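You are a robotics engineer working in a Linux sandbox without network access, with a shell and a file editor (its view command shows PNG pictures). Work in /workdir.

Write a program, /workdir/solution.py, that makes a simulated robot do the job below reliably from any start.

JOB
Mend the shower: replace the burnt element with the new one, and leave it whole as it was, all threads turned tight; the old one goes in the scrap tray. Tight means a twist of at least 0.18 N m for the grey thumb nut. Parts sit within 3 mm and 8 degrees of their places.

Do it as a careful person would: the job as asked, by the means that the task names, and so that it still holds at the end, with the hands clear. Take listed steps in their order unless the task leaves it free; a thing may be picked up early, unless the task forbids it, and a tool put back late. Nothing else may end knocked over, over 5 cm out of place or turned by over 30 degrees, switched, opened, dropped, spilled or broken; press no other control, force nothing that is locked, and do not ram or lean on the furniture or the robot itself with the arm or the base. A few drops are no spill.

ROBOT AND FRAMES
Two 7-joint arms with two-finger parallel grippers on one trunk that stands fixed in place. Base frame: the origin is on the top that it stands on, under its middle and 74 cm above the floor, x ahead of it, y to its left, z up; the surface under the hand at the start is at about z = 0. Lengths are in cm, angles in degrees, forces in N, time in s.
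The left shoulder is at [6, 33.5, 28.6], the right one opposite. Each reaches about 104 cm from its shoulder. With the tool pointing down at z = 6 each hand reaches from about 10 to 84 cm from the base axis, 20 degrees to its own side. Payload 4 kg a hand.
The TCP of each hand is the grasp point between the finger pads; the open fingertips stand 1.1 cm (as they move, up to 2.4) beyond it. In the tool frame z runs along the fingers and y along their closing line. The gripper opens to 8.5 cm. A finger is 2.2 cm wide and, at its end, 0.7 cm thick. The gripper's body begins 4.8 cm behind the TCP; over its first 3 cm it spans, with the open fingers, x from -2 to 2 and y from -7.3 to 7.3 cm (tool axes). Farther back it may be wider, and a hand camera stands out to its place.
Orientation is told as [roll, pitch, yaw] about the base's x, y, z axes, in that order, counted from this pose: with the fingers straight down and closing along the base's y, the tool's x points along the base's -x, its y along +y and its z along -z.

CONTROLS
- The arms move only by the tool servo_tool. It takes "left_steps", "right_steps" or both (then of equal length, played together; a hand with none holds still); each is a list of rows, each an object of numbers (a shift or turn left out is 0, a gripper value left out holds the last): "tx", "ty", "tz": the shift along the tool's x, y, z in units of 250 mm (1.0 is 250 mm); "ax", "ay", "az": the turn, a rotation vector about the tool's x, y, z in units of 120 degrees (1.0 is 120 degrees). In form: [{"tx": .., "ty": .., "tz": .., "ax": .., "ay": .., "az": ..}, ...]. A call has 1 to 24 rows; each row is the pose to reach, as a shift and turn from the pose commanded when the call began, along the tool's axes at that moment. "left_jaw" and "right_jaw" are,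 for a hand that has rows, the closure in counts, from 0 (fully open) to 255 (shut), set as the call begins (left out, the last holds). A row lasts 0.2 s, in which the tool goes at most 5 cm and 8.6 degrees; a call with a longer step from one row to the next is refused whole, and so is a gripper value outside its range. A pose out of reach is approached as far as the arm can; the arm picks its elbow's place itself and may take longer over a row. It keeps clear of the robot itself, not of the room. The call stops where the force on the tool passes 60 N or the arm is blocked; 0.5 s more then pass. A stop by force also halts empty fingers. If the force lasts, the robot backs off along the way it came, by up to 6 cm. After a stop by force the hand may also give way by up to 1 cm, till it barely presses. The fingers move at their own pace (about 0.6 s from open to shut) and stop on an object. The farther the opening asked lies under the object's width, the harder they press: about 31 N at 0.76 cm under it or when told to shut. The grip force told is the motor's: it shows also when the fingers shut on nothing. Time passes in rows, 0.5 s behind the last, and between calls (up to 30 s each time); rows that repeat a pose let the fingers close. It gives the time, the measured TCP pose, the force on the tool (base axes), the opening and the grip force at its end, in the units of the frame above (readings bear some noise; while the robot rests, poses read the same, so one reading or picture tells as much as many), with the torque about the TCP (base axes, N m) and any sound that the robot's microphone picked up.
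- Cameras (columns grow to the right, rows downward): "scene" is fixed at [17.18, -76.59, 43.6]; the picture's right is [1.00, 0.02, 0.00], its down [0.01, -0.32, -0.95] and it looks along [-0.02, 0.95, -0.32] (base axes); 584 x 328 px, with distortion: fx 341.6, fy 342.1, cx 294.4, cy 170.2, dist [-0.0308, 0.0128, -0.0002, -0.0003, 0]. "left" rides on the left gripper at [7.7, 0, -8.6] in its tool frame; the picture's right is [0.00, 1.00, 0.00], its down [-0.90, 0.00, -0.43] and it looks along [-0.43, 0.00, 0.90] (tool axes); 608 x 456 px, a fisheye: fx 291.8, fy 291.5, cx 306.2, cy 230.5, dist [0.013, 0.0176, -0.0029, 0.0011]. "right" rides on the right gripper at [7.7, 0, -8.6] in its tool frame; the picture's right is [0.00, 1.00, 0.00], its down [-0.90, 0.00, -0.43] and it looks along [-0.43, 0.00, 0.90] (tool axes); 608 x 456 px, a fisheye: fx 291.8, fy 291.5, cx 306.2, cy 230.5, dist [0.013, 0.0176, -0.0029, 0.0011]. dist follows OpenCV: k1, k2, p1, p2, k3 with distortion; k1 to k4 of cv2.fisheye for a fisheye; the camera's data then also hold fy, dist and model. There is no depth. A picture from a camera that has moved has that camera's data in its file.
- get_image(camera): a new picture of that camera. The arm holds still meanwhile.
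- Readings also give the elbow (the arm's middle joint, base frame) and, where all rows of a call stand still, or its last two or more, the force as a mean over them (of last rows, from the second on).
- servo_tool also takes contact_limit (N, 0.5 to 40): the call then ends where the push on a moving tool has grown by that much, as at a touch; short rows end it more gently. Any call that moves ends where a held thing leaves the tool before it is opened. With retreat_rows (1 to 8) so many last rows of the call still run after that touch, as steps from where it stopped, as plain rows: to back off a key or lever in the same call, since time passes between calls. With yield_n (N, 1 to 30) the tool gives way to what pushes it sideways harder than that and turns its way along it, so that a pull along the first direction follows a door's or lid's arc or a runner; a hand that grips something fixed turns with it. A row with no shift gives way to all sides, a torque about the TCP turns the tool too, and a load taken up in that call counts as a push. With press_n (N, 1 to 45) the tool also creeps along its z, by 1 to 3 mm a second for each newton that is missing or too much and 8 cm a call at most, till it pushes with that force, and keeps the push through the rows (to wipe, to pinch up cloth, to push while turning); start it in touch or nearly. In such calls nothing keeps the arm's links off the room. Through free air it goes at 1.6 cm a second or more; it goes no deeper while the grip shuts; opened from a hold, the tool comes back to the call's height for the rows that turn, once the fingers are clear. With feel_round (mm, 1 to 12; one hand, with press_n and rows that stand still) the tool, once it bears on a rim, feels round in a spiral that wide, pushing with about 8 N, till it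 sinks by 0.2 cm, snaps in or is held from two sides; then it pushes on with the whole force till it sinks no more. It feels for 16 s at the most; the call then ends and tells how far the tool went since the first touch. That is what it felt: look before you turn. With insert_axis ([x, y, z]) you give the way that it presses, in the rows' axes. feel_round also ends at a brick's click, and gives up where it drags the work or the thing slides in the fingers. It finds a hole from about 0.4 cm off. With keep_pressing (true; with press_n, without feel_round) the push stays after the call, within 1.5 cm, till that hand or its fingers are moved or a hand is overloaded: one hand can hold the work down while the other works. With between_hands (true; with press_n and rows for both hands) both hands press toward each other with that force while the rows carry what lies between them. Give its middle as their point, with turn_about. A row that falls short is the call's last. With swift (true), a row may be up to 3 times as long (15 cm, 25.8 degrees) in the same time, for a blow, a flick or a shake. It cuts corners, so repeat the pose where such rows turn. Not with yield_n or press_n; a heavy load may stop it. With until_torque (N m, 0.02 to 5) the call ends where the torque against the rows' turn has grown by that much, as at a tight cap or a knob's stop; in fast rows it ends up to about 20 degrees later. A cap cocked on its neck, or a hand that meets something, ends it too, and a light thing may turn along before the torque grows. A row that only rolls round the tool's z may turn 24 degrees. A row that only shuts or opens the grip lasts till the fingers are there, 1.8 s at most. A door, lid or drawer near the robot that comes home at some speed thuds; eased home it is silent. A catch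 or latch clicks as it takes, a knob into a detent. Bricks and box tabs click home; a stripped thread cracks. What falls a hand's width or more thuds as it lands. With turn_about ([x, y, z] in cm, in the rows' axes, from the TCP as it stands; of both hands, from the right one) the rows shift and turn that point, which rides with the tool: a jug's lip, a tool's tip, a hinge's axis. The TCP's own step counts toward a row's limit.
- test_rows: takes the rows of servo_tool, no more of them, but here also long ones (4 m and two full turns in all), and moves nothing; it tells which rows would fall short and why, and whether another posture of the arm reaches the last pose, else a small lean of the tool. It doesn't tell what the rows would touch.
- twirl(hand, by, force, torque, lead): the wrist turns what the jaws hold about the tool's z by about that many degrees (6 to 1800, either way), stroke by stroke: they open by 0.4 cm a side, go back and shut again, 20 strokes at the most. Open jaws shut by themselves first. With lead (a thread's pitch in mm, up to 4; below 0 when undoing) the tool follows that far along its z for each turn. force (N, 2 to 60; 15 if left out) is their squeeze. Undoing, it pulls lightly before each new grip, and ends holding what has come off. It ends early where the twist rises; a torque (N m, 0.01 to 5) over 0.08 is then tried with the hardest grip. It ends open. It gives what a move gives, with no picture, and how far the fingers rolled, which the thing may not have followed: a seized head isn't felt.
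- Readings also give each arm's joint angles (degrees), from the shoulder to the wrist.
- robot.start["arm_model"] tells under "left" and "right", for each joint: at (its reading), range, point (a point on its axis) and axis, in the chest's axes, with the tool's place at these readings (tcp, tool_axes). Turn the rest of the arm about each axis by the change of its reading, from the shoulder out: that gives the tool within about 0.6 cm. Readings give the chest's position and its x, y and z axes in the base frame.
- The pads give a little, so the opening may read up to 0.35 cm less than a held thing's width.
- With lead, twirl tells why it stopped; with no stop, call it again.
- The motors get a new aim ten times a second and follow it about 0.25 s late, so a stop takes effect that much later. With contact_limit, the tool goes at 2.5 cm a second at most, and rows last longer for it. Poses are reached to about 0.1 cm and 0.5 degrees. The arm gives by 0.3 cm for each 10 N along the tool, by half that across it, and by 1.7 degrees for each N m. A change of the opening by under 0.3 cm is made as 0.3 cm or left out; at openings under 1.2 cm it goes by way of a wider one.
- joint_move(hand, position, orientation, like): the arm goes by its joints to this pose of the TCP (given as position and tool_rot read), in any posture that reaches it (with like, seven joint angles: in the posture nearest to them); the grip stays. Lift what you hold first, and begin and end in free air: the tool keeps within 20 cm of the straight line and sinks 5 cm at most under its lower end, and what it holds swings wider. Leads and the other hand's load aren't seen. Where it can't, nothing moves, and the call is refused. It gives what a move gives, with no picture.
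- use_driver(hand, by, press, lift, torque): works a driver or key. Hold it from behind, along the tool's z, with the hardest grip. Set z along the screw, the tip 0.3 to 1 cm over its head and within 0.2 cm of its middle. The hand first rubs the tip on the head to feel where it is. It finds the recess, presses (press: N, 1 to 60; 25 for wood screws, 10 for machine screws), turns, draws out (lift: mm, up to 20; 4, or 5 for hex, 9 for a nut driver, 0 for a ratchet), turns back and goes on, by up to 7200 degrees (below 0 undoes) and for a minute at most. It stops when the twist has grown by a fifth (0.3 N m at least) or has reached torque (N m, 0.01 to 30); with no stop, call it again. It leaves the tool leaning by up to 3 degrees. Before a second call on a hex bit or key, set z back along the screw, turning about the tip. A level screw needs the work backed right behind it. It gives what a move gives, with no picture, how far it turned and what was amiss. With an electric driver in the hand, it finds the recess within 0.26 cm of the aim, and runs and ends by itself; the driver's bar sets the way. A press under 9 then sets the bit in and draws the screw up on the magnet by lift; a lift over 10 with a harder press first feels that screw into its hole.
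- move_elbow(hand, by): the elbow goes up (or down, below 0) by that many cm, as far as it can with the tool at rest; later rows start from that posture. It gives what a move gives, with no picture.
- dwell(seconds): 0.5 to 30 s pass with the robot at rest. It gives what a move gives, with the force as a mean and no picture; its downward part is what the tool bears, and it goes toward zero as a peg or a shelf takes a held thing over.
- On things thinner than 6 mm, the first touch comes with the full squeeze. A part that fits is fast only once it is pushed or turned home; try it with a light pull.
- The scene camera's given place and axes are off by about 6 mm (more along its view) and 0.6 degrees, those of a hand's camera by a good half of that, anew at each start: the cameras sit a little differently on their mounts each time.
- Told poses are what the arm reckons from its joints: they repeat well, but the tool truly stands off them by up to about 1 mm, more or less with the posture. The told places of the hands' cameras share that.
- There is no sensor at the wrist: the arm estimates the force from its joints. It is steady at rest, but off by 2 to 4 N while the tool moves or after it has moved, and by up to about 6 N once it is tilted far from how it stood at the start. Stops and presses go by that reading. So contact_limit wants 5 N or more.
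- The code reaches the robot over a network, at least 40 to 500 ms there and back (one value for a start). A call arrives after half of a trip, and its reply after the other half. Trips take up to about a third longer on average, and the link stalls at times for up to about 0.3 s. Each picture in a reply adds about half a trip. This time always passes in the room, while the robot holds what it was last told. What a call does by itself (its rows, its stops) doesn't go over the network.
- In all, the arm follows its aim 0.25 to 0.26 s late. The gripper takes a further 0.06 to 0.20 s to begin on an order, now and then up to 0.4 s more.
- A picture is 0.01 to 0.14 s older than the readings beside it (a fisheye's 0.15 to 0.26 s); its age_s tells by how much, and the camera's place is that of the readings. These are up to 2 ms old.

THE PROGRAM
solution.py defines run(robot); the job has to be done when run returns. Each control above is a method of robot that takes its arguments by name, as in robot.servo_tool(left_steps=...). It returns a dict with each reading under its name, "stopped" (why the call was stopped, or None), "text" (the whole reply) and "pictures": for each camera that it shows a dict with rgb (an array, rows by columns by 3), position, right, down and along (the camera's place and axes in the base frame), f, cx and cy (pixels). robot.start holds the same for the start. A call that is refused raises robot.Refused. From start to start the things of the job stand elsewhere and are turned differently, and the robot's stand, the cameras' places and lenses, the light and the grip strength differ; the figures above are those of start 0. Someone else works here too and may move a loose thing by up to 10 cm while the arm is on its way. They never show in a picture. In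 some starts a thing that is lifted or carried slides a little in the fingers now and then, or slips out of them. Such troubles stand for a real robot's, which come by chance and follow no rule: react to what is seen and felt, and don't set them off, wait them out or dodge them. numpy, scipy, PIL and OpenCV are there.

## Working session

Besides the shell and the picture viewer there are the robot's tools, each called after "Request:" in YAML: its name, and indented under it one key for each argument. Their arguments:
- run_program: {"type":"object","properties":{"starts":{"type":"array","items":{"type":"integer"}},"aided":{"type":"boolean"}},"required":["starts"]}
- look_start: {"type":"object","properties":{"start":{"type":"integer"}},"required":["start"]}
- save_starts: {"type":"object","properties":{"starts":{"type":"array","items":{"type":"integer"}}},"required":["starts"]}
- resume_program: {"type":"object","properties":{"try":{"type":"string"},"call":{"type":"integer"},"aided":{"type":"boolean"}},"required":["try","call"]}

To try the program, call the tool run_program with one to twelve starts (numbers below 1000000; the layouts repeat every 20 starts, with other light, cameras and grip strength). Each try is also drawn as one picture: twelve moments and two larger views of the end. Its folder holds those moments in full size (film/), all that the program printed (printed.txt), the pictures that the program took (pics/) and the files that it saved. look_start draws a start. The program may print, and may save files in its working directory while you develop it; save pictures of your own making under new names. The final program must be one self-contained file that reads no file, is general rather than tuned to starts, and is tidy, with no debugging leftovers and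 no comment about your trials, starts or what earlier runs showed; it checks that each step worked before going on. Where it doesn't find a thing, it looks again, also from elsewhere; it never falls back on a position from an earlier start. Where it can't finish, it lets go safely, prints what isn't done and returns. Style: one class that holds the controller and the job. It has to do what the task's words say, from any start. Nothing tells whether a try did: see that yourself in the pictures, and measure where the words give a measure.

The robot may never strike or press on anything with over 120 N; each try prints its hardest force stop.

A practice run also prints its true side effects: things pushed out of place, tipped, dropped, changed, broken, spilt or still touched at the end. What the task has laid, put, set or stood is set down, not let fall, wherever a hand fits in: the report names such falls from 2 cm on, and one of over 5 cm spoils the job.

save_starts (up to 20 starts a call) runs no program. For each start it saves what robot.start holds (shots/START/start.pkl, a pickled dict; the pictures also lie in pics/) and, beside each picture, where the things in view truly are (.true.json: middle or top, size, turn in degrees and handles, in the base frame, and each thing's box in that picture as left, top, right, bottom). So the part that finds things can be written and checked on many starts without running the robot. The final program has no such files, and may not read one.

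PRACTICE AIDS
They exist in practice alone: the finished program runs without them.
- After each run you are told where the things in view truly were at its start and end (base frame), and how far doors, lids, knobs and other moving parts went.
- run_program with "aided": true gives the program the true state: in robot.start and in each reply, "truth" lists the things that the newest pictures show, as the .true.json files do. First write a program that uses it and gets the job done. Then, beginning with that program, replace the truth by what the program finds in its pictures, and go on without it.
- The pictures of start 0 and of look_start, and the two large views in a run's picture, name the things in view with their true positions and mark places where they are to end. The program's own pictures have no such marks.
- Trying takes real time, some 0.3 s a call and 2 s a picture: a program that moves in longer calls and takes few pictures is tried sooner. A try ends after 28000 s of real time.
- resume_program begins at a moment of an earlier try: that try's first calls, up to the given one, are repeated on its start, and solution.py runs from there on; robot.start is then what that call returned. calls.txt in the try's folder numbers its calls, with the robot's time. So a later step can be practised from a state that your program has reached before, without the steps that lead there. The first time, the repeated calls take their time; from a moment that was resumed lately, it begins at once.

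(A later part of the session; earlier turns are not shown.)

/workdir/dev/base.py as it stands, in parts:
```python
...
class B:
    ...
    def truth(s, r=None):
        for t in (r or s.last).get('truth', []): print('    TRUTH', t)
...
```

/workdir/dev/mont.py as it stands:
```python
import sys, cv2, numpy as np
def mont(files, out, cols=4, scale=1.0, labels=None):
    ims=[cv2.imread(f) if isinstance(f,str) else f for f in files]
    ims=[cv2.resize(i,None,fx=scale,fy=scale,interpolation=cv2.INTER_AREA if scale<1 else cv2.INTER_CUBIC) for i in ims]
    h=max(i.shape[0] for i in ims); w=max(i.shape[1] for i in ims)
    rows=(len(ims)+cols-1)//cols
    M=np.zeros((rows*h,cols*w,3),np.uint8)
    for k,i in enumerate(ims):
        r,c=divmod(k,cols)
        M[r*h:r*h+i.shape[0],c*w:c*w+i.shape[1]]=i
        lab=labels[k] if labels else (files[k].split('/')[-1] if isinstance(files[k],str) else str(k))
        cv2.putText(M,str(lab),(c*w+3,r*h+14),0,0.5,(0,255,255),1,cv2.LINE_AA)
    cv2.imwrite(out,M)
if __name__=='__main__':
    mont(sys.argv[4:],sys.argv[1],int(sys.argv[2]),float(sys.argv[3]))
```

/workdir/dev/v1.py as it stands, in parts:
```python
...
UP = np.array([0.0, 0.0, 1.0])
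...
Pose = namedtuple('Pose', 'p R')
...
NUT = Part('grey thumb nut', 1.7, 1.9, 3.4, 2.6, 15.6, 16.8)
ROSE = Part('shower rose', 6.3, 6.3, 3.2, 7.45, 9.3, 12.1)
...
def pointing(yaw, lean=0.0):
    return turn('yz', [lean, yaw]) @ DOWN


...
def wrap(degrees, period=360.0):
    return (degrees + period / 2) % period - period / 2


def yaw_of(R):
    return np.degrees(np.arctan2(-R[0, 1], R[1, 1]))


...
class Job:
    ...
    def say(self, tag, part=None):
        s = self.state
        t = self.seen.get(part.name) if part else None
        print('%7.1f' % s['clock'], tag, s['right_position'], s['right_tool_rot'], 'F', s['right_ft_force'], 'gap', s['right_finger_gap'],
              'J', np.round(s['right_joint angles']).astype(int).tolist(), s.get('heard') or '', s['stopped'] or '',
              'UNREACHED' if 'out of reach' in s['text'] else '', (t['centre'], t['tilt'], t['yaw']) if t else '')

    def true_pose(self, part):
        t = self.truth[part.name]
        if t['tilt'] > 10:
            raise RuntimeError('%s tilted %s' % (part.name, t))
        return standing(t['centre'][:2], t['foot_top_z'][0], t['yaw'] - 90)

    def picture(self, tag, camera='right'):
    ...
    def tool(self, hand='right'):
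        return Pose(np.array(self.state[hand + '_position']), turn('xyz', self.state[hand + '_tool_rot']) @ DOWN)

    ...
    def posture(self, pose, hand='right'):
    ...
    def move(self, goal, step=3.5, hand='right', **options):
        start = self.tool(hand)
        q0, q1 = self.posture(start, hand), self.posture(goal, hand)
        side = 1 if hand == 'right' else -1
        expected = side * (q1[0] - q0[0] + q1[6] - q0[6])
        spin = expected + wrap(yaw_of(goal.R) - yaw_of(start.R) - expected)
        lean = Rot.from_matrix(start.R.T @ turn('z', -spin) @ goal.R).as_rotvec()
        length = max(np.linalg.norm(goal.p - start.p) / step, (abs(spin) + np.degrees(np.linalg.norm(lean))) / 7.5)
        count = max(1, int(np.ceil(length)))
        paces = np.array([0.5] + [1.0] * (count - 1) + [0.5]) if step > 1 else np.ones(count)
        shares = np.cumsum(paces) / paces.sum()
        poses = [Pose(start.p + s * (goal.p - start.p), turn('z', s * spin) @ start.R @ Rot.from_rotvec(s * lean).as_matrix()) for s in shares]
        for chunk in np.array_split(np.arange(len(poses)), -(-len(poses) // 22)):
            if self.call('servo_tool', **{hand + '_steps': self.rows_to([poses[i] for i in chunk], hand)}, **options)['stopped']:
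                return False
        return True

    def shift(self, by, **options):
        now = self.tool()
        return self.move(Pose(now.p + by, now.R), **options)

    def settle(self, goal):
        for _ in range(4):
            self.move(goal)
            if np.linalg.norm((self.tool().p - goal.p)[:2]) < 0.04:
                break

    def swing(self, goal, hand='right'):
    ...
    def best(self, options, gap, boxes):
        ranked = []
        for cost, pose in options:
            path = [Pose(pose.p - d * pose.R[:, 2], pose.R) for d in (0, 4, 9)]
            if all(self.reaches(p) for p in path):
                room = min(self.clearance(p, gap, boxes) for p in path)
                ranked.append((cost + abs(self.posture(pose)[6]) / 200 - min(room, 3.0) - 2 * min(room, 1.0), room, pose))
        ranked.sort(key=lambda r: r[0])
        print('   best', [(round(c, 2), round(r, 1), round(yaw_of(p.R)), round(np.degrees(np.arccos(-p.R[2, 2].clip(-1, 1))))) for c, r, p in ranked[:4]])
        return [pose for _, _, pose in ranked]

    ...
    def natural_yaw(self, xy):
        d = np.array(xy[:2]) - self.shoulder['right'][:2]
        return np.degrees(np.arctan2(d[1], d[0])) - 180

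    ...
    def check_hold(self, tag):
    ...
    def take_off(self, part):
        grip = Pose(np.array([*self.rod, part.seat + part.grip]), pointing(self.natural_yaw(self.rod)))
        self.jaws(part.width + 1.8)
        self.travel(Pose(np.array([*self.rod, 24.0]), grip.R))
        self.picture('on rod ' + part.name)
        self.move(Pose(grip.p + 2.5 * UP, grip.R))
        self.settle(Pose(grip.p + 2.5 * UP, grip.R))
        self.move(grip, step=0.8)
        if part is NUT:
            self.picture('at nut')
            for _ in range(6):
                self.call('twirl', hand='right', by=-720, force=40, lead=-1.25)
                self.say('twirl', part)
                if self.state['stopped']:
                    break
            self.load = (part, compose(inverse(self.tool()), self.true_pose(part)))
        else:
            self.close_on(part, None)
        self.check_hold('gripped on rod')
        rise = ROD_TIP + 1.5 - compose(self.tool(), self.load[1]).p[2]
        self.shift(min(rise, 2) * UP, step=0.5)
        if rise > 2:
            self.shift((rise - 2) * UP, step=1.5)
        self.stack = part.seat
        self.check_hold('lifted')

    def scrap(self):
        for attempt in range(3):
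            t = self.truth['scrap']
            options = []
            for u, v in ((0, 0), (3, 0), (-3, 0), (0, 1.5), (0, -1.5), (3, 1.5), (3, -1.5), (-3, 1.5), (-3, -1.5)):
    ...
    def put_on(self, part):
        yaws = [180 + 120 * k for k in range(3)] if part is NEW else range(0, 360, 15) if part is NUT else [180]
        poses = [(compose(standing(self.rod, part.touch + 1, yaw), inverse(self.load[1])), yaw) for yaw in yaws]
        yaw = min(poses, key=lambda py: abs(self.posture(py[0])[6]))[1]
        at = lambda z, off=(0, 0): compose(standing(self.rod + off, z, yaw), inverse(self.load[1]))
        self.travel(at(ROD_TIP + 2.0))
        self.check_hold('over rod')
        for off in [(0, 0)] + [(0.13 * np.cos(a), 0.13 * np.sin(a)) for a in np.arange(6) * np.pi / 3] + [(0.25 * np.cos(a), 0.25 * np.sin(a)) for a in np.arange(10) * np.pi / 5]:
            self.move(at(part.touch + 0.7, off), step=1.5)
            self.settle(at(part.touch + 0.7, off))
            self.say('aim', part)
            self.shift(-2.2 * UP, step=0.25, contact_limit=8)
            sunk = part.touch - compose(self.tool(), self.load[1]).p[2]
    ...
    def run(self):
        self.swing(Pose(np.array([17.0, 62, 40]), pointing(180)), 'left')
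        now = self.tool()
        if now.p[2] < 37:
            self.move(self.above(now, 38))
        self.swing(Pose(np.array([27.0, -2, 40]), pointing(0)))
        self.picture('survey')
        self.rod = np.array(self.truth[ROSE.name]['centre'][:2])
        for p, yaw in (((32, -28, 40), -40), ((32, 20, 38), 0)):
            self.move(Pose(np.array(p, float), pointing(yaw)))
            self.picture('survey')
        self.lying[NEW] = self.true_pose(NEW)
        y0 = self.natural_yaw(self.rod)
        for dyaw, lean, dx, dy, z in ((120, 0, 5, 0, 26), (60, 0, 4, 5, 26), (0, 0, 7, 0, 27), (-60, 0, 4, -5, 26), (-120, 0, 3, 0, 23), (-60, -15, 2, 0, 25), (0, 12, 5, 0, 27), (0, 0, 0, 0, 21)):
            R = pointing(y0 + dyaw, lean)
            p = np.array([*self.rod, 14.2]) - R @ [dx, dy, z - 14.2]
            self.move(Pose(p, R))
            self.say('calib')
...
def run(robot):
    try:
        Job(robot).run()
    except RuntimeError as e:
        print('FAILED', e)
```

```bash
cd /workdir; cut -c1-250 runs/014_start2/printed.txt | head -30; cat runs/014_start2/calls.txt | cut -c1-150 | head -50; ls runs/014_start2 runs/014_start2/pics; ls -la --time-style=full-iso runs/014_start*/printed.txt runs/014_start*/pics/00[0-9]*right.png
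```

```text
   18.7 calib [26.45, 5.65, 25.98] [0.1, -0.5, 7.5] F [0.8, -0.7, -1.2] gap 8.51 J [57, 20, -7, 91, 3, 69, 123]    
   21.8 calib [19.99, -1.18, 26.03] [-0.1, 0.3, -52.2] F [-0.3, 0.9, -0.5] gap 8.51 J [65, 9, -1, 106, 0, 65, 62]    
   24.9 calib [18.86, -1.48, 27.02] [0.1, -0.1, -112.2] F [0.6, -0.8, -0.2] gap 8.51 J [74, 7, 6, 106, -1, 67, 1]    
   28.1 calib [18.22, -0.49, 25.93] [0.0, -0.1, -172.2] F [0.9, 0.7, -0.3] gap 8.51 J [78, 8, 10, 107, -2, 65, -59]    
   31.2 calib [19.73, 7.38, 23.05] [0.1, 0.2, 128.1] F [0.4, -0.9, 1.4] gap 8.51 J [86, 21, 20, 97, -8, 64, -115]    
   34.5 calib [22.36, 5.07, 25.19] [-0.2, -15.0, -172.3] F [-0.5, 1.0, -0.4] gap 8.51 J [63, 24, 7, 89, -14, 78, -44]    
   38.3 calib [18.58, -1.95, 25.69] [0.3, 11.9, -112.2] F [0.3, 2.8, -0.4] gap 8.51 J [67, -1, -1, 119, 0, 50, 0]    
   40.2 calib [21.48, 5.0, 20.94] [-0.1, 0.1, -112.4] F [0.4, -0.6, -1.0] gap 8.51 J [67, 20, -1, 102, 0, 59, 0]    
  115.4 twirl [21.52, 4.98, 18.46] [-0.4, 0.4, 67.6] F [1.3, 1.7, -0.7] gap 5.0 J [24, 43, -74, 102, 44, 70, 137]    ([21.5, 5.0, 16.8], 0, -94.0)
  187.1 twirl [21.54, 4.96, 18.72] [0.3, -0.4, 67.2] F [1.0, 1.1, -1.5] gap 5.0 J [23, 41, -72, 103, 42, 68, 139]    ([21.5, 5.0, 17.0], 0, -97.0)
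  258.8 twirl [21.53, 4.93, 18.95] [1.0, 0.1, 67.1] F [-0.9, 1.0, 0.9] gap 4.88 J [23, 42, -73, 102, 42, 69, 139]    ([21.5, 5.0, 17.3], 0, -98.0)
  279.2    ! twirl [21.6, 4.97, 19.48] [1.2, -0.4, 106.8] F [0.4, 1.7, -2.0] gap 3.29 J [21, 53, -88, 101, 52, 81, 169]  it has come off its thread and is still held  
  279.2 twirl [21.6, 4.97, 19.48] [1.2, -0.4, 106.8] F [0.4, 1.7, -2.0] gap 3.29 J [21, 53, -88, 101, 52, 81, 169]  it has come off its thread and is still held  ([21.6, 5.0, 17.8], 2, 122.0)
  279.2 gripped on rod [21.6, 4.97, 19.48] [1.2, -0.4, 106.8] F [0.4, 1.7, -2.0] gap 3.29 J [21, 53, -88, 101, 52, 81, 169]  it has come off its thread and is still held  ([21.6, 5.0, 17.8], 2, 122.0)
      in hand: centre [-0.02 -0.04  1.68] change [-0.    0.   -0.15] tilt 2
  281.1 lifted [21.62, 4.92, 21.13] [1.1, -0.3, 106.8] F [-0.3, 0.7, -2.0] gap 3.29 J [20, 51, -89, 99, 51, 83, 170]    ([21.6, 5.0, 19.4], 2, 122.0)
      in hand: centre [-0.07 -0.04  1.73] change [-0.06  0.01 -0.1 ] tilt 2
   parking grey thumb nut [ 39.  -23.5   1. ] 6.214268444696627 13.200000000000003
   best [(np.float64(-4.97), np.float64(5.7), -165, 1), (np.float64(-4.95), np.float64(6.2), -150, 1), (np.float64(-4.9), np.float64(5.6), 180, 1), (np.float64(-4.88), np.float64(4.6), -135, 1)]
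  284.6    ! servo_tool [24.68, -0.24, 31.64] [1.0, -0.4, 122.6] F [0.2, 0.1, -0.8] gap 3.29 J [19, 64, -122, 92, 58, 118, 175]   UNREACHED ([24.6, -0.2, 29.9], 2, 138.0)
  285.6    ! servo_tool [24.65, -0.53, 31.31] [0.9, -0.4, 123.1] F [0.1, 0.0, -1.7] gap 3.29 J [19, 64, -123, 93, 58, 117, 175]   UNREACHED ([24.6, -0.5, 29.6], 2, 138.0)
  285.6 over table [24.65, -0.53, 31.31] [0.9, -0.4, 123.1] F [0.1, 0.0, -1.7] gap 3.29 J [19, 64, -123, 93, 58, 117, 175]   UNREACHED ([24.6, -0.5, 29.6], 2, 138.0)
      in hand: centre [-0.04 -0.    1.71] change [-0.02  0.05 -0.12] tilt 2
  286.9    ! servo_tool [24.67, -0.81, 31.01] [0.9, -0.4, 123.6] F [-0.2, 2.8, -0.7] gap 3.29 J [19, 65, -123, 94, 58, 117, 176]   UNREACHED ([24.6, -0.7, 29.3], 2, 139.0)
  289.2 down [24.74, -0.85, 28.79] [0.7, -0.7, 123.6] F [-0.1, 2.4, 0.7] gap 3.29 J [18, 66, -121, 97, 59, 114, 175]    ([24.7, -0.8, 27.1], 2, 139.0)
  290.4    ! servo_tool [24.72, -0.83, 28.79] [0.7, -0.7, 123.6] F [-0.3, 2.5, 0.9] gap 5.21 J [18, 66, -121, 97, 59, 114, 175] thud, thud   ([32.6, -7.1, 3.5], 159, -140.0)
  291.6    ! servo_tool [24.58, -0.84, 31.44] [0.7, -0.7, 123.6] F [-0.9, 0.8, -1.1] gap 5.21 J [19, 65, -124, 94, 58, 117, 175]   UNREACHED 
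  291.6 parked [24.58, -0.84, 31.44] [0.7, -0.7, 123.6] F [-0.9, 0.8, -1.1] gap 5.21 J [19, 65, -124, 94, 58, 117, 175]   UNREACHED ([33.2, -7.0, 1.0], 180, -175.0)
FAILED grey thumb nut tilted {'name': 'grey thumb nut', 'centre': [33.2, -7.0, 1.0], 'size': [3.4, 3.4, 1.9], 'yaw': -175.0, 'tilt': 180, 'foot_top_z': [0.0, 1.9]}
1 5.1 s joint_move
2 6.5 s servo_tool
3 8.9 s joint_move
4 9.1 s get_image
5 11.8 s servo_tool
6 12.1 s get_image
7 16.1 s servo_tool
8 16.4 s get_image
9 18.7 s servo_tool
10 19.0 s get_image
11 21.8 s servo_tool
12 22.1 s get_image
13 24.9 s servo_tool
14 25.2 s get_image
15 28.1 s servo_tool
16 28.3 s get_image
17 31.2 s servo_tool
18 31.5 s get_image
19 34.5 s servo_tool
20 34.8 s get_image
21 38.3 s servo_tool
22 38.6 s get_image
23 40.2 s servo_tool
24 40.5 s get_image
25 42.0 s servo_tool
26 43.2 s servo_tool
27 44.3 s servo_tool
28 44.5 s get_image
29 46.0 s servo_tool
30 47.1 s servo_tool
31 48.2 s servo_tool
32 49.4 s servo_tool
33 51.0 s servo_tool
34 51.2 s get_image
35 115.4 s twirl
36 187.1 s twirl
37 258.8 s twirl
38 279.2 s twirl
39 279.5 s get_image
40 281.1 s servo_tool
41 281.4 s get_image
42 283.2 s servo_tool
43 284.6 s servo_tool
44 285.6 s servo_tool
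45 285.8 s get_image
46 286.9 s servo_tool
47 289.2 s servo_tool
48 290.4 s servo_tool
49 291.6 s servo_tool
50 291.8 s get_image
runs/014_start2:
calls.txt
film
film.png
log.pkl
pics
printed.txt
solution.py

runs/014_start2/pics:
000_left.json
000_left.png
000_right.json
000_right.png
000_scene.json
000_scene.png
005_right.json
005_right.png
008_right.json
008_right.png
010_right.json
010_right.png
013_right.json
013_right.png
015_right.json
015_right.png
018_right.json
018_right.png
020_right.json
020_right.png
023_right.json
023_right.png
025_right.json
025_right.png
028_right.json
028_right.png
030_right.json
030_right.png
035_right.json
035_right.png
042_right.json
042_right.png
051_right.json
051_right.png
053_right.json
053_right.png
057_right.json
057_right.png
062_right.json
062_right.png
-rw-r--r-- 1 agent agent 425635 1970-01-01 00:00:00.000000000 +0000 runs/014_start1/pics/000_right.png
-rw-r--r-- 1 agent agent 427680 1970-01-01 00:00:00.000000000 +0000 runs/014_start1/pics/004_right.png
-rw-r--r-- 1 agent agent 433921 1970-01-01 00:00:00.000000000 +0000 runs/014_start1/pics/006_right.png
-rw-r--r-- 1 agent agent 429307 1970-01-01 00:00:00.000000000 +0000 runs/014_start1/pics/009_right.png
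-rw-r--r-- 1 agent agent   4908 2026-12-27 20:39:42.573147971 +0000 runs/014_start1/printed.txt
-rw-r--r-- 1 agent agent 360567 1970-01-01 00:00:00.000000000 +0000 runs/014_start2/pics/000_right.png
-rw-r--r-- 1 agent agent 359802 1970-01-01 00:00:00.000000000 +0000 runs/014_start2/pics/005_right.png
-rw-r--r-- 1 agent agent 373448 1970-01-01 00:00:00.000000000 +0000 runs/014_start2/pics/008_right.png
-rw-r--r-- 1 agent agent   4081 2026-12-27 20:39:32.576171031 +0000 runs/014_start2/printed.txt
```

```bash
cd /workdir; python dev/mont.py /tmp/a.png 4 0.8 $(ls runs/014_start2/pics/*right.png | tail -n +2 | head -16)
```

```text
(no output)
```

View /tmp/a.png

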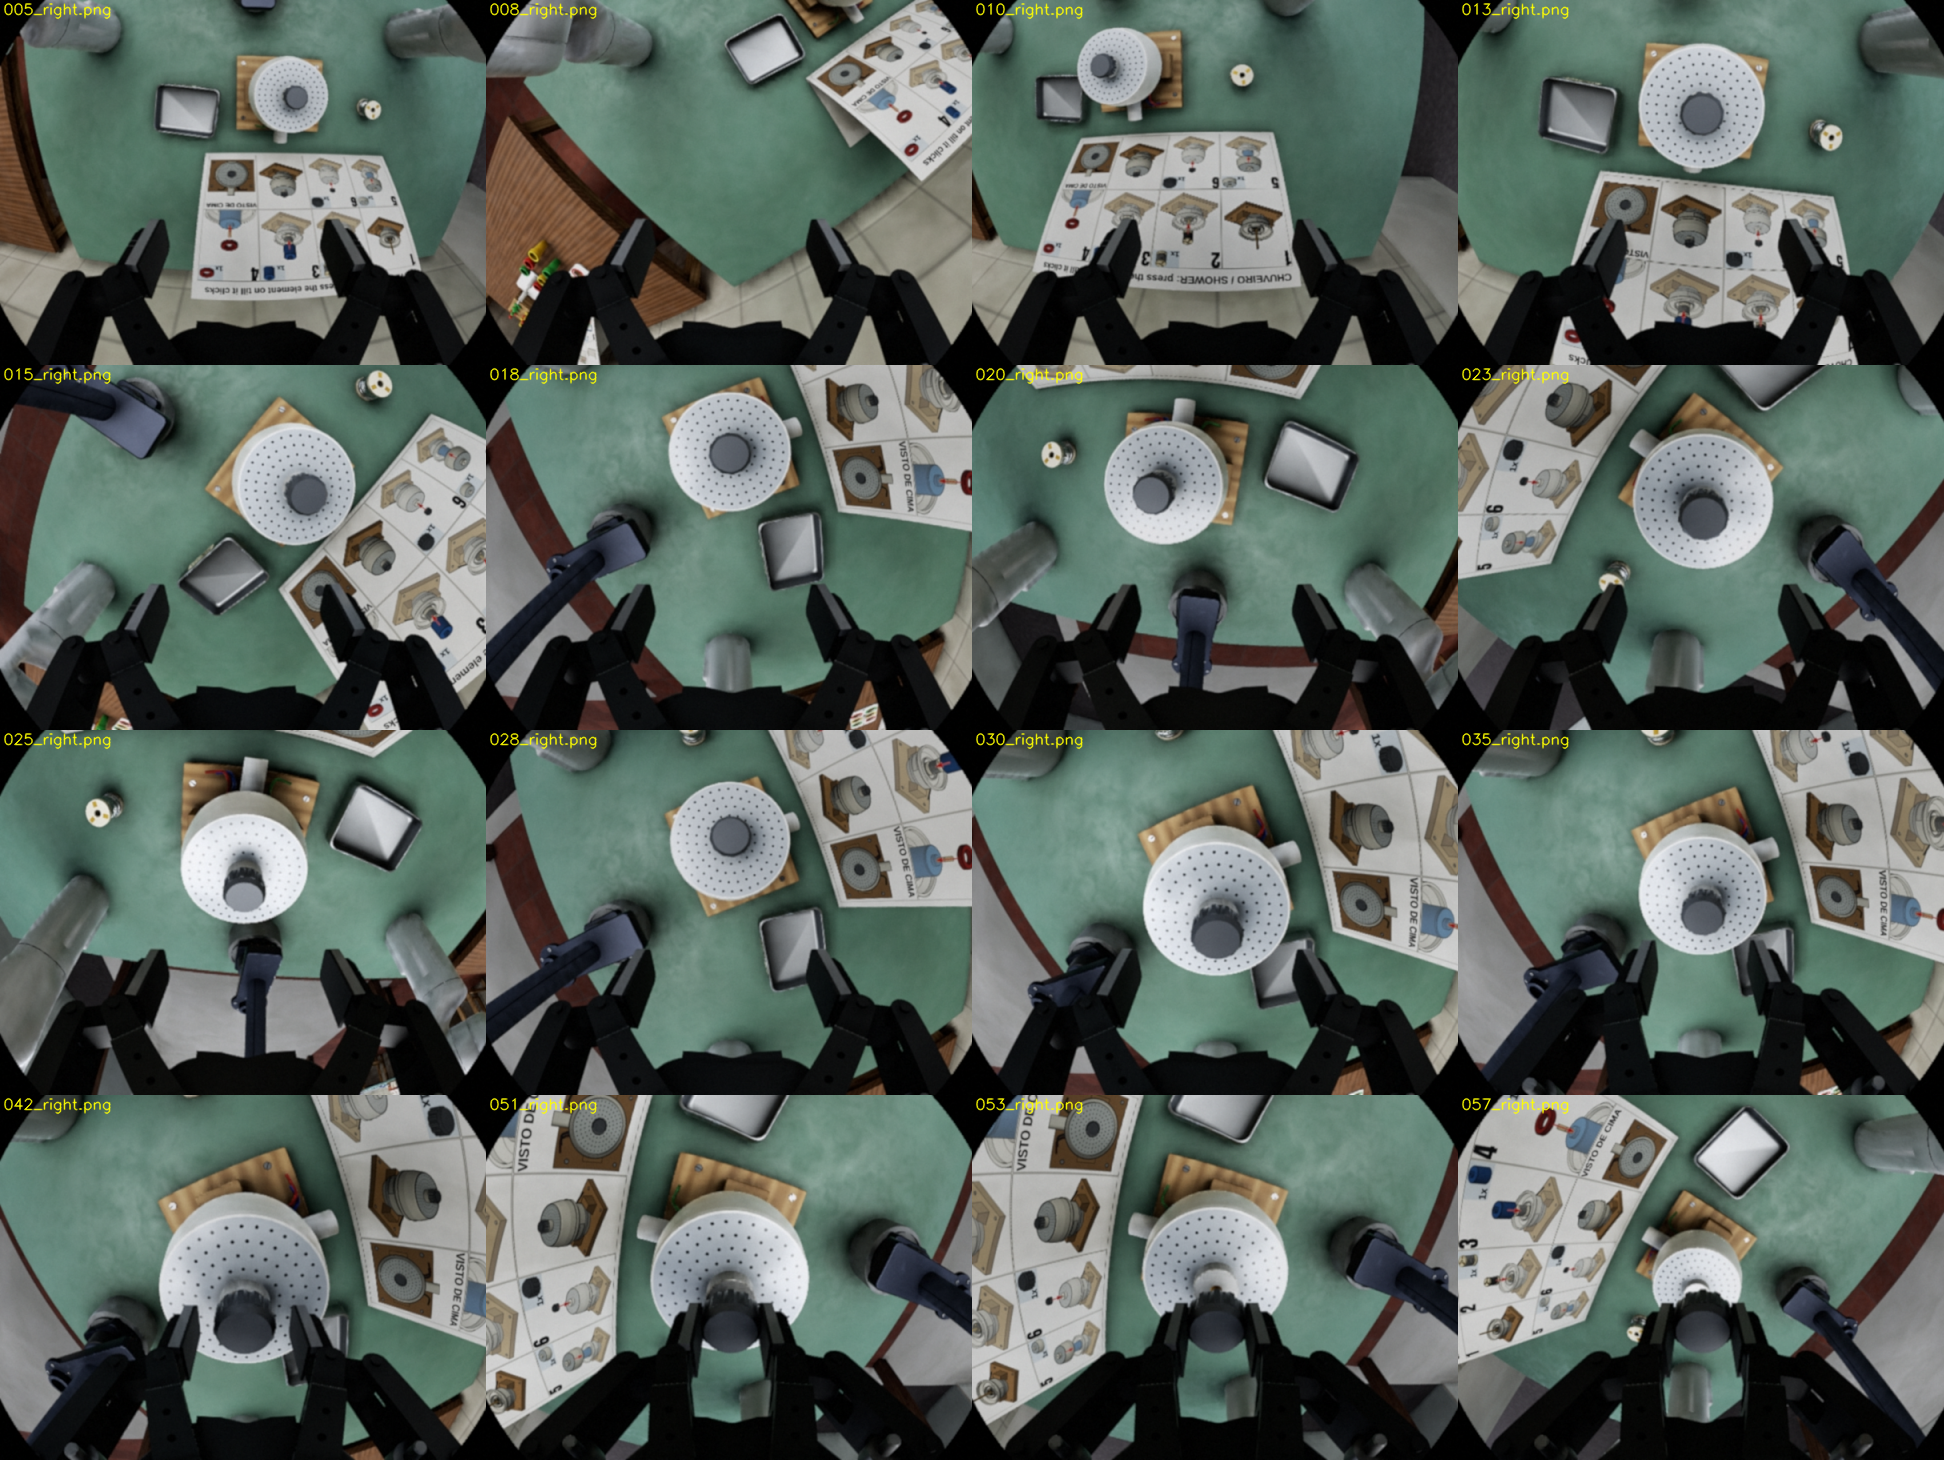

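```bash
cd /workdir; python - <<'E'
s=open('dev/v1.py').read()
s=s.replace("""        expected = side * (q1[0] - q0[0] + q1[6] - q0[6])
""","""        roll = self.state[hand + '_joint angles'][6]
        expected = side * (q1[0] - q0[0] + q1[6] - roll - wrap(q0[6] - roll))
""")
s=s.replace("""**options)['stopped']:
                return False
        return True
""","""**options)['stopped']:
                if 'contact_limit' not in options:
                    if self.load:
                        self.check_hold('stopped')
                    raise RuntimeError('stopped ' + self.state['text'])
                return False
        if 'contact_limit' not in options and np.linalg.norm(self.tool().p - goal.p) > 1.2:
            raise RuntimeError('not reached %s %s' % (goal, self.state['text']))
        return True
""")
s=s.replace("""        grip = Pose(np.array([*self.rod, part.seat + part.grip]), pointing(self.natural_yaw(self.rod)))
""","""        grip = Pose(np.array([*self.rod, part.seat + part.grip]), pointing(self.natural_yaw(self.rod) - (90 if part is NUT else 0)))
""")
s=s.replace("""        yaw = min(poses, key=lambda py: abs(self.posture(py[0])[6]))[1]
""","""        yaw = min(poses, key=lambda py: abs(self.posture(py[0])[6] - (90 if part is NUT else 0)))[1]
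""")
s=s.replace("""        self.move(goal)

    def best(""","""        self.move(goal)
        self.say('travelled z %.0f' % z)

    def best(""")
s=s.replace("""        print('   best', [(round(c, 2), round(r, 1), round(yaw_of(p.R)), round(np.degrees(np.arccos(-p.R[2, 2].clip(-1, 1))))) for c, r, p in ranked[:4]])""",
"""        print('   best', ['%.2f room %.1f yaw %.0f lean %.0f' % (c, r, yaw_of(p.R), np.degrees(np.arccos(-p.R[2, 2].clip(-1, 1)))) for c, r, p in ranked[:3]])""")
s=s.replace("""        if t['tilt'] > 10:""","""        if t['tilt'] > 12:""")
s=s.replace("""        self.stack = part.seat
        self.check_hold('lifted')
""","""        self.stack = part.seat
        self.check_hold('lifted')
        if abs(self.state['right_joint angles'][2]) > 40:
            self.shift(5 * UP)
            self.swing(Pose(self.tool().p, pointing(self.natural_yaw(self.rod))))
            self.say('reposed', part)
""")
s=s.replace("""        self.swing(Pose(np.array([27.0, -2, 40]), pointing(0)))
        self.picture('survey')
        self.rod = np.array(self.truth[ROSE.name]['centre'][:2])
        for p, yaw in (((32, -28, 40), -40), ((32, 20, 38), 0)):
""","""        self.swing(Pose(np.array([24.0, -2, 40]), pointing(0)))
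        self.picture('survey')
        self.rod = np.array(self.truth[ROSE.name]['centre'][:2])
        for p, yaw in (((32, -30, 40), -180), ((28, 18, 38), -150)):
""")
s=s.replace("""        print('FAILED', e)
""","""        print('FAILED', e)
    except IndexError as e:
        print('FAILED no option', e)
""")
open('dev/v1.py','w').write(s)
E
cp dev/v1.py solution.py; python -c "import solution"
```

```text
(no output)
```

Request:
run_program:
  starts: [1,2,3,4,7,8,11,12,13,16,17,18]
  aided: true

```text
start 1: the program ran to its end; ended at 496 s after 192 calls; force stops 0; side effects: none; picture: runs/015_start1/film.png
truly, at the start (base frame, cm): shower rose middle [21.5, 5.0, 12.4], turned -90.0 degrees; new element middle [25.1, 20.2, 2.2], turned -37.0 degrees; grey thumb nut middle [21.5, 5.0, 16.5], turned -90.0 degrees; scrap top [10.9, -13.5, 0.4], turned -81.0 degrees; leaflet middle [53.2, 16.6, 13.3], turned -72.0 degrees
truly, at the end (base frame, cm): shower rose middle [21.5, 5.0, 12.4], turned -90.0 degrees; new element middle [21.5, 5.0, 10.0], turned -89.0 degrees; grey thumb nut middle [27.0, -14.5, 1.0], turned -165.0 degrees; burnt element middle [10.6, -13.7, 2.6], turned -142.0 degrees; scrap top [10.9, -13.5, 0.4], turned -81.0 degrees; scrap tray middle [10.9, -13.5, 1.5], turned -81.0 degrees; leaflet middle [53.2, 16.6, 13.3], turned -72.0 degrees
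, 0.0, -120.0] F [0.7, -1.8, 2.8] gap 5.32 J [59, 28, -12, 108, 8, 45, -15]  stopped in row 8 (right hand): the force on the tool changed by as much as was asked; the commanded pose now lies on the row's line, as far along as the tool got  ([21.5, 5.0, 10.5], 0, -90.0)
  465.0 fitted [21.49, 5.08, 24.05] [0.1, 0.1, -119.9] F [0.9, -0.8, -0.3] gap 7.24 J [58, 18, -14, 98, 5, 64, -13]    ([21.5, 5.0, 10.5], 0, -90.0)
   best ['-4.97 room 4.8 yaw -150 lean 0', '-4.96 room 6.5 yaw -165 lean 0', '-4.89 room 3.6 yaw -135 lean 0']
  471.0 travelled z 22 [42.1, -17.48, 19.43] [0.4, 0.1, -149.7] F [0.8, -0.5, 1.6] gap 5.04 J [25, 19, 2, 106, 0, 55, 8]    
  476.7 closed [42.12, -17.45, 7.45] [0.0, 0.1, -150.2] F [1.1, -1.0, 1.1] gap 3.08 J [25, 31, 3, 115, -2, 34, 9]    ([42.1, -17.5, 3.2], 0, -135.0)
  476.7 gripped [42.12, -17.45, 7.45] [0.0, 0.1, -150.2] F [1.1, -1.0, 1.1] gap 3.08 J [25, 31, 3, 115, -2, 34, 9]    ([42.1, -17.5, 3.2], 0, -135.0)
      in hand: centre [-0.05  0.03  4.25] change [ 0.    0.   -0.05] tilt 0
  484.4 travelled z 27 [21.53, 5.02, 26.18] [-0.1, 0.1, -105.3] F [1.2, -1.4, 0.9] gap 3.08 J [54, 18, -18, 95, 6, 68, 1]    
  484.4 over rod [21.53, 5.02, 26.18] [-0.1, 0.1, -105.3] F [1.2, -1.4, 0.9] gap 3.08 J [54, 18, -18, 95, 6, 68, 1]    ([21.5, 5.0, 21.9], 0, -90.0)
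      in hand: centre [-0.03 -0.02  4.28] change [ 0.02 -0.05 -0.02] tilt 0
  487.7 aim [21.44, 5.04, 20.26] [-0.1, 0.1, -105.3] F [0.6, 0.5, 0.5] gap 3.08 J [56, 21, -16, 102, 6, 58, 0]    ([21.4, 5.0, 16.0], 0, -90.0)
  490.2 sunk 1.52 [21.52, 5.03, 18.03] [-0.1, 0.0, -105.3] F [0.3, -0.3, 0.3] gap 3.08 J [56, 23, -15, 104, 7, 54, 0]    ([21.5, 5.0, 13.7], 0, -90.0)
  492.1    ! servo_tool [21.49, 5.06, 16.73] [0.0, 0.0, -105.3] F [0.3, -0.2, 2.5] gap 3.08 J [56, 24, -15, 105, 8, 52, -1]  stopped in row 5 (right hand): the force on the tool changed by as much as was asked; the commanded pose now lies on the row's line, as far along as the tool got  ([21.5, 5.0, 12.4], 0, -90.0)
  492.1 seat [21.49, 5.06, 16.73] [0.0, 0.0, -105.3] F [0.3, -0.2, 2.5] gap 3.08 J [56, 24, -15, 105, 8, 52, -1]  stopped in row 5 (right hand): the force on the tool changed by as much as was asked; the commanded pose now lies on the row's line, as far along as the tool got  ([21.5, 5.0, 12.4], 0, -90.0)
  495.3 fitted [21.49, 4.96, 24.05] [-0.1, 0.1, -105.4] F [0.8, -0.6, 1.8] gap 5.04 J [55, 18, -16, 98, 6, 64, 1]    ([21.5, 5.0, 12.4], 0, -90.0)
   best []
FAILED no option list index out of range

start 2: the program ran to its end; ended at 333 s after 73 calls; force stops 0; side effects: none; picture: runs/015_start2/film.png
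truly, at the start (base frame, cm): shower rose middle [21.5, 5.0, 12.4], turned -90.0 degrees; new element middle [23.4, 24.6, 2.2], turned 102.0 degrees; grey thumb nut middle [21.5, 5.0, 16.5], turned -90.0 degrees; scrap top [25.2, -13.7, 0.4], turned -99.0 degrees; leaflet middle [44.4, 10.7, 13.3], turned -90.0 degrees; scrap tray middle [25.2, -13.7, 1.5], turned -99.0 degrees
truly, at the end (base frame, cm): shower rose middle [21.5, 5.0, 12.4], turned -92.0 degrees; new element middle [23.4, 24.6, 2.2], turned 102.0 degrees; grey thumb nut middle [39.1, -23.5, 1.0], turned 120.0 degrees; scrap top [25.2, -13.7, 0.4], turned -99.0 degrees; leaflet middle [44.4, 10.7, 13.3], turned -90.0 degrees; scrap tray middle [25.2, -13.7, 1.5], turned -99.0 degrees
he force on the tool changed by as much as was asked; the commanded pose now lies on the row's line, as far along as the tool got  ([39.1, -23.5, 1.0], 2, 120.0)
  301.1 down [39.0, -23.59, 2.63] [-0.5, 0.6, -165.2] F [1.1, 0.7, 1.0] gap 3.29 J [7, 35, -11, 126, 18, 19, -19]  stopped in row 7 (right hand): the force on the tool changed by as much as was asked; the commanded pose now lies on the row's line, as far along as the tool got  ([39.1, -23.5, 1.0], 2, 120.0)
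  303.9 parked [38.94, -23.64, 11.65] [-0.5, 0.6, -165.1] F [0.2, -1.0, -0.2] gap 5.21 J [0, 23, -19, 122, 12, 37, -12]    ([39.1, -23.5, 1.0], 0, 120.0)
  312.4 travelled z 32 [21.52, 4.9, 23.97] [-0.1, 0.1, -112.0] F [2.0, 1.6, 2.2] gap 4.88 J [36, 24, -44, 97, 18, 66, -17]    
  322.6 closed [21.46, 5.03, 16.69] [0.1, -0.1, -112.0] F [0.6, 1.8, 0.8] gap 3.15 J [40, 29, -40, 104, 23, 55, -22]    ([21.4, 5.0, 12.4], 0, -90.0)
  322.6 gripped on rod [21.46, 5.03, 16.69] [0.1, -0.1, -112.0] F [0.6, 1.8, 0.8] gap 3.15 J [40, 29, -40, 104, 23, 55, -22]    ([21.4, 5.0, 12.4], 0, -90.0)
      in hand: centre [-0.04 -0.05  4.29] change [-0.    0.   -0.05] tilt 0
  324.8    ! servo_tool [21.47, 5.01, 18.7] [0.1, -0.1, -112.1] F [2.4, 2.1, -0.9] gap 2.07 J [39, 27, -41, 103, 21, 58, -20]  stopped in row 4 (right hand): the held thing left the tool; the commanded pose is now the measured one  ([21.5, 5.0, 12.4], 0, -92.0)
  324.8 stopped [21.47, 5.01, 18.7] [0.1, -0.1, -112.1] F [2.4, 2.1, -0.9] gap 2.07 J [39, 27, -41, 103, 21, 58, -20]  stopped in row 4 (right hand): the held thing left the tool; the commanded pose is now the measured one  ([21.5, 5.0, 12.4], 0, -92.0)
{'shower rose': {'name': 'shower rose', 'centre': [21.5, 5.0, 12.4], 'size': [12.6, 12.6, 6.3], 'yaw': -92.0, 'tilt': 0, 'foot_top_z': [9.3, 15.6]}, 'new element': {'name': 'new element', 'centre': [23.4, 24.6, 2.2], 'size': [3.8, 3.8, 4.4], 'yaw': 102.0, 'tilt': 0, 'foot_top_z': [0.0, 4.4]}, 'grey thumb nut': {'name': 'grey thumb nut', 'centre': [39.1, -23.5, 1.0], 'size': [3.4, 3.4, 1.9], 'yaw': 120.0, 'tilt': 0, 'foot_top_z': [0.0, 1.9]}, 'scrap': {'name': 'scrap', 'top': [25.2, -13.7, 0.4], 'size': [12.4, 9.4], 'yaw': -99.0}, 'leaflet': {'name': 'leaflet', 'centre': [44.4, 10.7, 13.3], 'size': [42.0, 19.3, 26.5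], 'yaw': -90.0, 'tilt': 0, 'foot_top_z': [0.0, 26.5]}, 'scrap tray': {'name': 'scrap tray', 'centre': [25.2, -13.7, 1.5], 'size': [13.0, 10.0, 3.0], 'yaw': -99.0, 'tilt': 0, 'foot_top_z': [0.0, 3.0]}}
FAILED lost shower rose

start 3: the program ran to its end; ended at 703 s after 219 calls; force stops 0; side effects: none; picture: runs/015_start3/film.png
truly, at the start (base frame, cm): shower rose middle [21.5, 0.0, 12.4], turned -90.0 degrees; new element middle [25.8, 15.0, 2.2], turned -30.0 degrees; grey thumb nut middle [21.5, 0.0, 16.5], turned -90.0 degrees; scrap top [19.1, -22.3, 0.4], turned -73.0 degrees; leaflet middle [46.8, -0.9, 13.3], turned -81.0 degrees; scrap tray middle [19.1, -22.3, 1.5], turned -73.0 degrees
truly, at the end (base frame, cm): shower rose middle [21.5, 0.0, 12.4], turned -91.0 degrees; new element middle [21.5, 0.0, 10.0], turned -89.0 degrees; grey thumb nut middle [21.5, 0.0, 16.5], turned -119.0 degrees; burnt element middle [18.3, -23.0, 2.6], turned -137.0 degrees; scrap top [19.1, -22.3, 0.4], turned -73.0 degrees; leaflet middle [46.8, -0.9, 13.3], turned -81.0 degrees; scrap tray middle [19.1, -22.3, 1.5], turned -73.0 degrees
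-30.5] F [0.1, -1.3, 1.2] gap 3.26 J [41, 17, -30, 108, 10, 58, 75]    
  496.5 over rod [21.6, 0.11, 21.29] [-0.1, 0.2, -30.5] F [0.1, -1.3, 1.2] gap 3.26 J [41, 17, -30, 108, 10, 58, 75]    ([21.6, 0.2, 19.6], 0, -105.0)
      in hand: centre [0.04 0.08 1.69] change [-0.01  0.21  0.05] tilt 0
  498.7 aim [21.51, -0.1, 20.09] [-0.1, 0.2, -30.0] F [0.9, -1.0, 1.3] gap 3.26 J [41, 18, -30, 110, 10, 56, 75]    ([21.5, 0.0, 18.4], 0, -105.0)
  501.0    ! servo_tool [21.48, -0.06, 18.98] [-0.2, 0.2, -30.0] F [0.9, -1.4, 0.8] gap 3.26 J [41, 19, -30, 111, 11, 54, 74]  stopped in row 8 (right hand): the force on the tool changed by as much as was asked; the commanded pose now lies on the row's line, as far along as the tool got  ([21.5, 0.0, 17.3], 0, -105.0)
  501.0 sunk 0.46 [21.48, -0.06, 18.98] [-0.2, 0.2, -30.0] F [0.9, -1.4, 0.8] gap 3.26 J [41, 19, -30, 111, 11, 54, 74]  stopped in row 8 (right hand): the force on the tool changed by as much as was asked; the commanded pose now lies on the row's line, as far along as the tool got  ([21.5, 0.0, 17.3], 0, -105.0)
  523.9 twirl [21.55, -0.08, 18.88] [-0.4, -0.3, 149.5] F [1.0, -1.6, -0.1] gap 4.9 J [63, 16, -1, 112, 0, 52, -95]    ([21.5, 0.0, 17.2], 0, -105.0)
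  584.5 twirl [21.52, -0.13, 18.67] [-0.8, -0.4, 149.8] F [0.9, -0.6, 1.4] gap 4.93 J [60, 16, -6, 113, 2, 51, -96]    ([21.5, 0.0, 16.9], 0, -105.0)
  645.2 twirl [21.49, -0.13, 18.56] [-1.2, -0.5, 149.9] F [1.1, -1.3, 0.6] gap 4.93 J [59, 16, -7, 113, 2, 50, -97]    ([21.5, 0.0, 16.7], 0, -105.0)
  686.9    ! twirl [21.57, -0.12, 18.46] [-1.0, 0.4, -157.0] F [2.0, -0.6, -0.4] gap 4.93 J [50, 17, -18, 113, 6, 50, -48]  the twist at the wrist rose to the torque asked for  ([21.5, 0.0, 16.5], 0, -112.0)
  686.9 twirl [21.57, -0.12, 18.46] [-1.0, 0.4, -157.0] F [2.0, -0.6, -0.4] gap 4.93 J [50, 17, -18, 113, 6, 50, -48]  the twist at the wrist rose to the torque asked for  ([21.5, 0.0, 16.5], 0, -112.0)
  699.4    ! twirl [21.56, -0.11, 18.45] [-0.7, 0.4, -163.3] F [1.7, -0.7, 1.1] gap 4.93 J [51, 17, -17, 113, 6, 51, -54]  the twist at the wrist rose to the torque asked for  ([21.5, 0.0, 16.5], 0, -119.0)
  699.4 tight [21.56, -0.11, 18.45] [-0.7, 0.4, -163.3] F [1.7, -0.7, 1.1] gap 4.93 J [51, 17, -17, 113, 6, 51, -54]  the twist at the wrist rose to the torque asked for  ([21.5, 0.0, 16.5], 0, -119.0)
  700.6 fitted [21.51, 0.0, 24.05] [-0.8, 0.5, -163.3] F [1.8, -1.6, -0.4] gap 4.93 J [50, 12, -17, 106, 4, 61, -52]    ([21.5, 0.0, 16.5], 0, -119.0)

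start 4: the program ran to its end; ended at 794 s after 225 calls; force stops 0; side effects: none; picture: runs/015_start4/film.png
truly, at the start (base frame, cm): shower rose middle [21.5, 0.0, 12.4], turned -90.0 degrees; new element middle [15.5, 24.9, 2.2], turned -33.0 degrees; grey thumb nut middle [21.5, 0.0, 16.5], turned -90.0 degrees; scrap top [10.5, -16.7, 0.4], turned -119.0 degrees; leaflet middle [50.1, -6.2, 13.3], turned -72.0 degrees
truly, at the end (base frame, cm): shower rose middle [21.5, 0.0, 12.4], turned -90.0 degrees; new element middle [21.5, 0.0, 10.0], turned 30.0 degrees; grey thumb nut middle [21.5, 0.0, 16.5], turned -121.0 degrees; burnt element middle [10.5, -17.2, 2.6], turned -93.0 degrees; scrap top [10.5, -16.7, 0.4], turned -119.0 degrees; leaflet middle [50.1, -6.2, 13.3], turned -72.0 degrees; scrap tray middle [10.5, -16.7, 1.5], turned -119.0 degrees
0.0] F [0.0, -0.1, 0.7] gap 3.29 J [44, 16, -26, 108, 8, 58, 77]    
  550.4 over rod [21.5, 0.08, 21.47] [0.1, 0.1, -30.0] F [0.0, -0.1, 0.7] gap 3.29 J [44, 16, -26, 108, 8, 58, 77]    ([21.5, 0.0, 19.8], 0, -105.0)
      in hand: centre [-0.04 -0.07  1.67] change [-0.02 -0.07 -0.  ] tilt 0
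  556.0 aim [21.45, 0.03, 20.09] [0.0, 0.1, -29.9] F [0.0, 1.1, -0.7] gap 3.29 J [44, 17, -26, 110, 9, 55, 76]    ([21.5, 0.0, 18.4], 0, -105.0)
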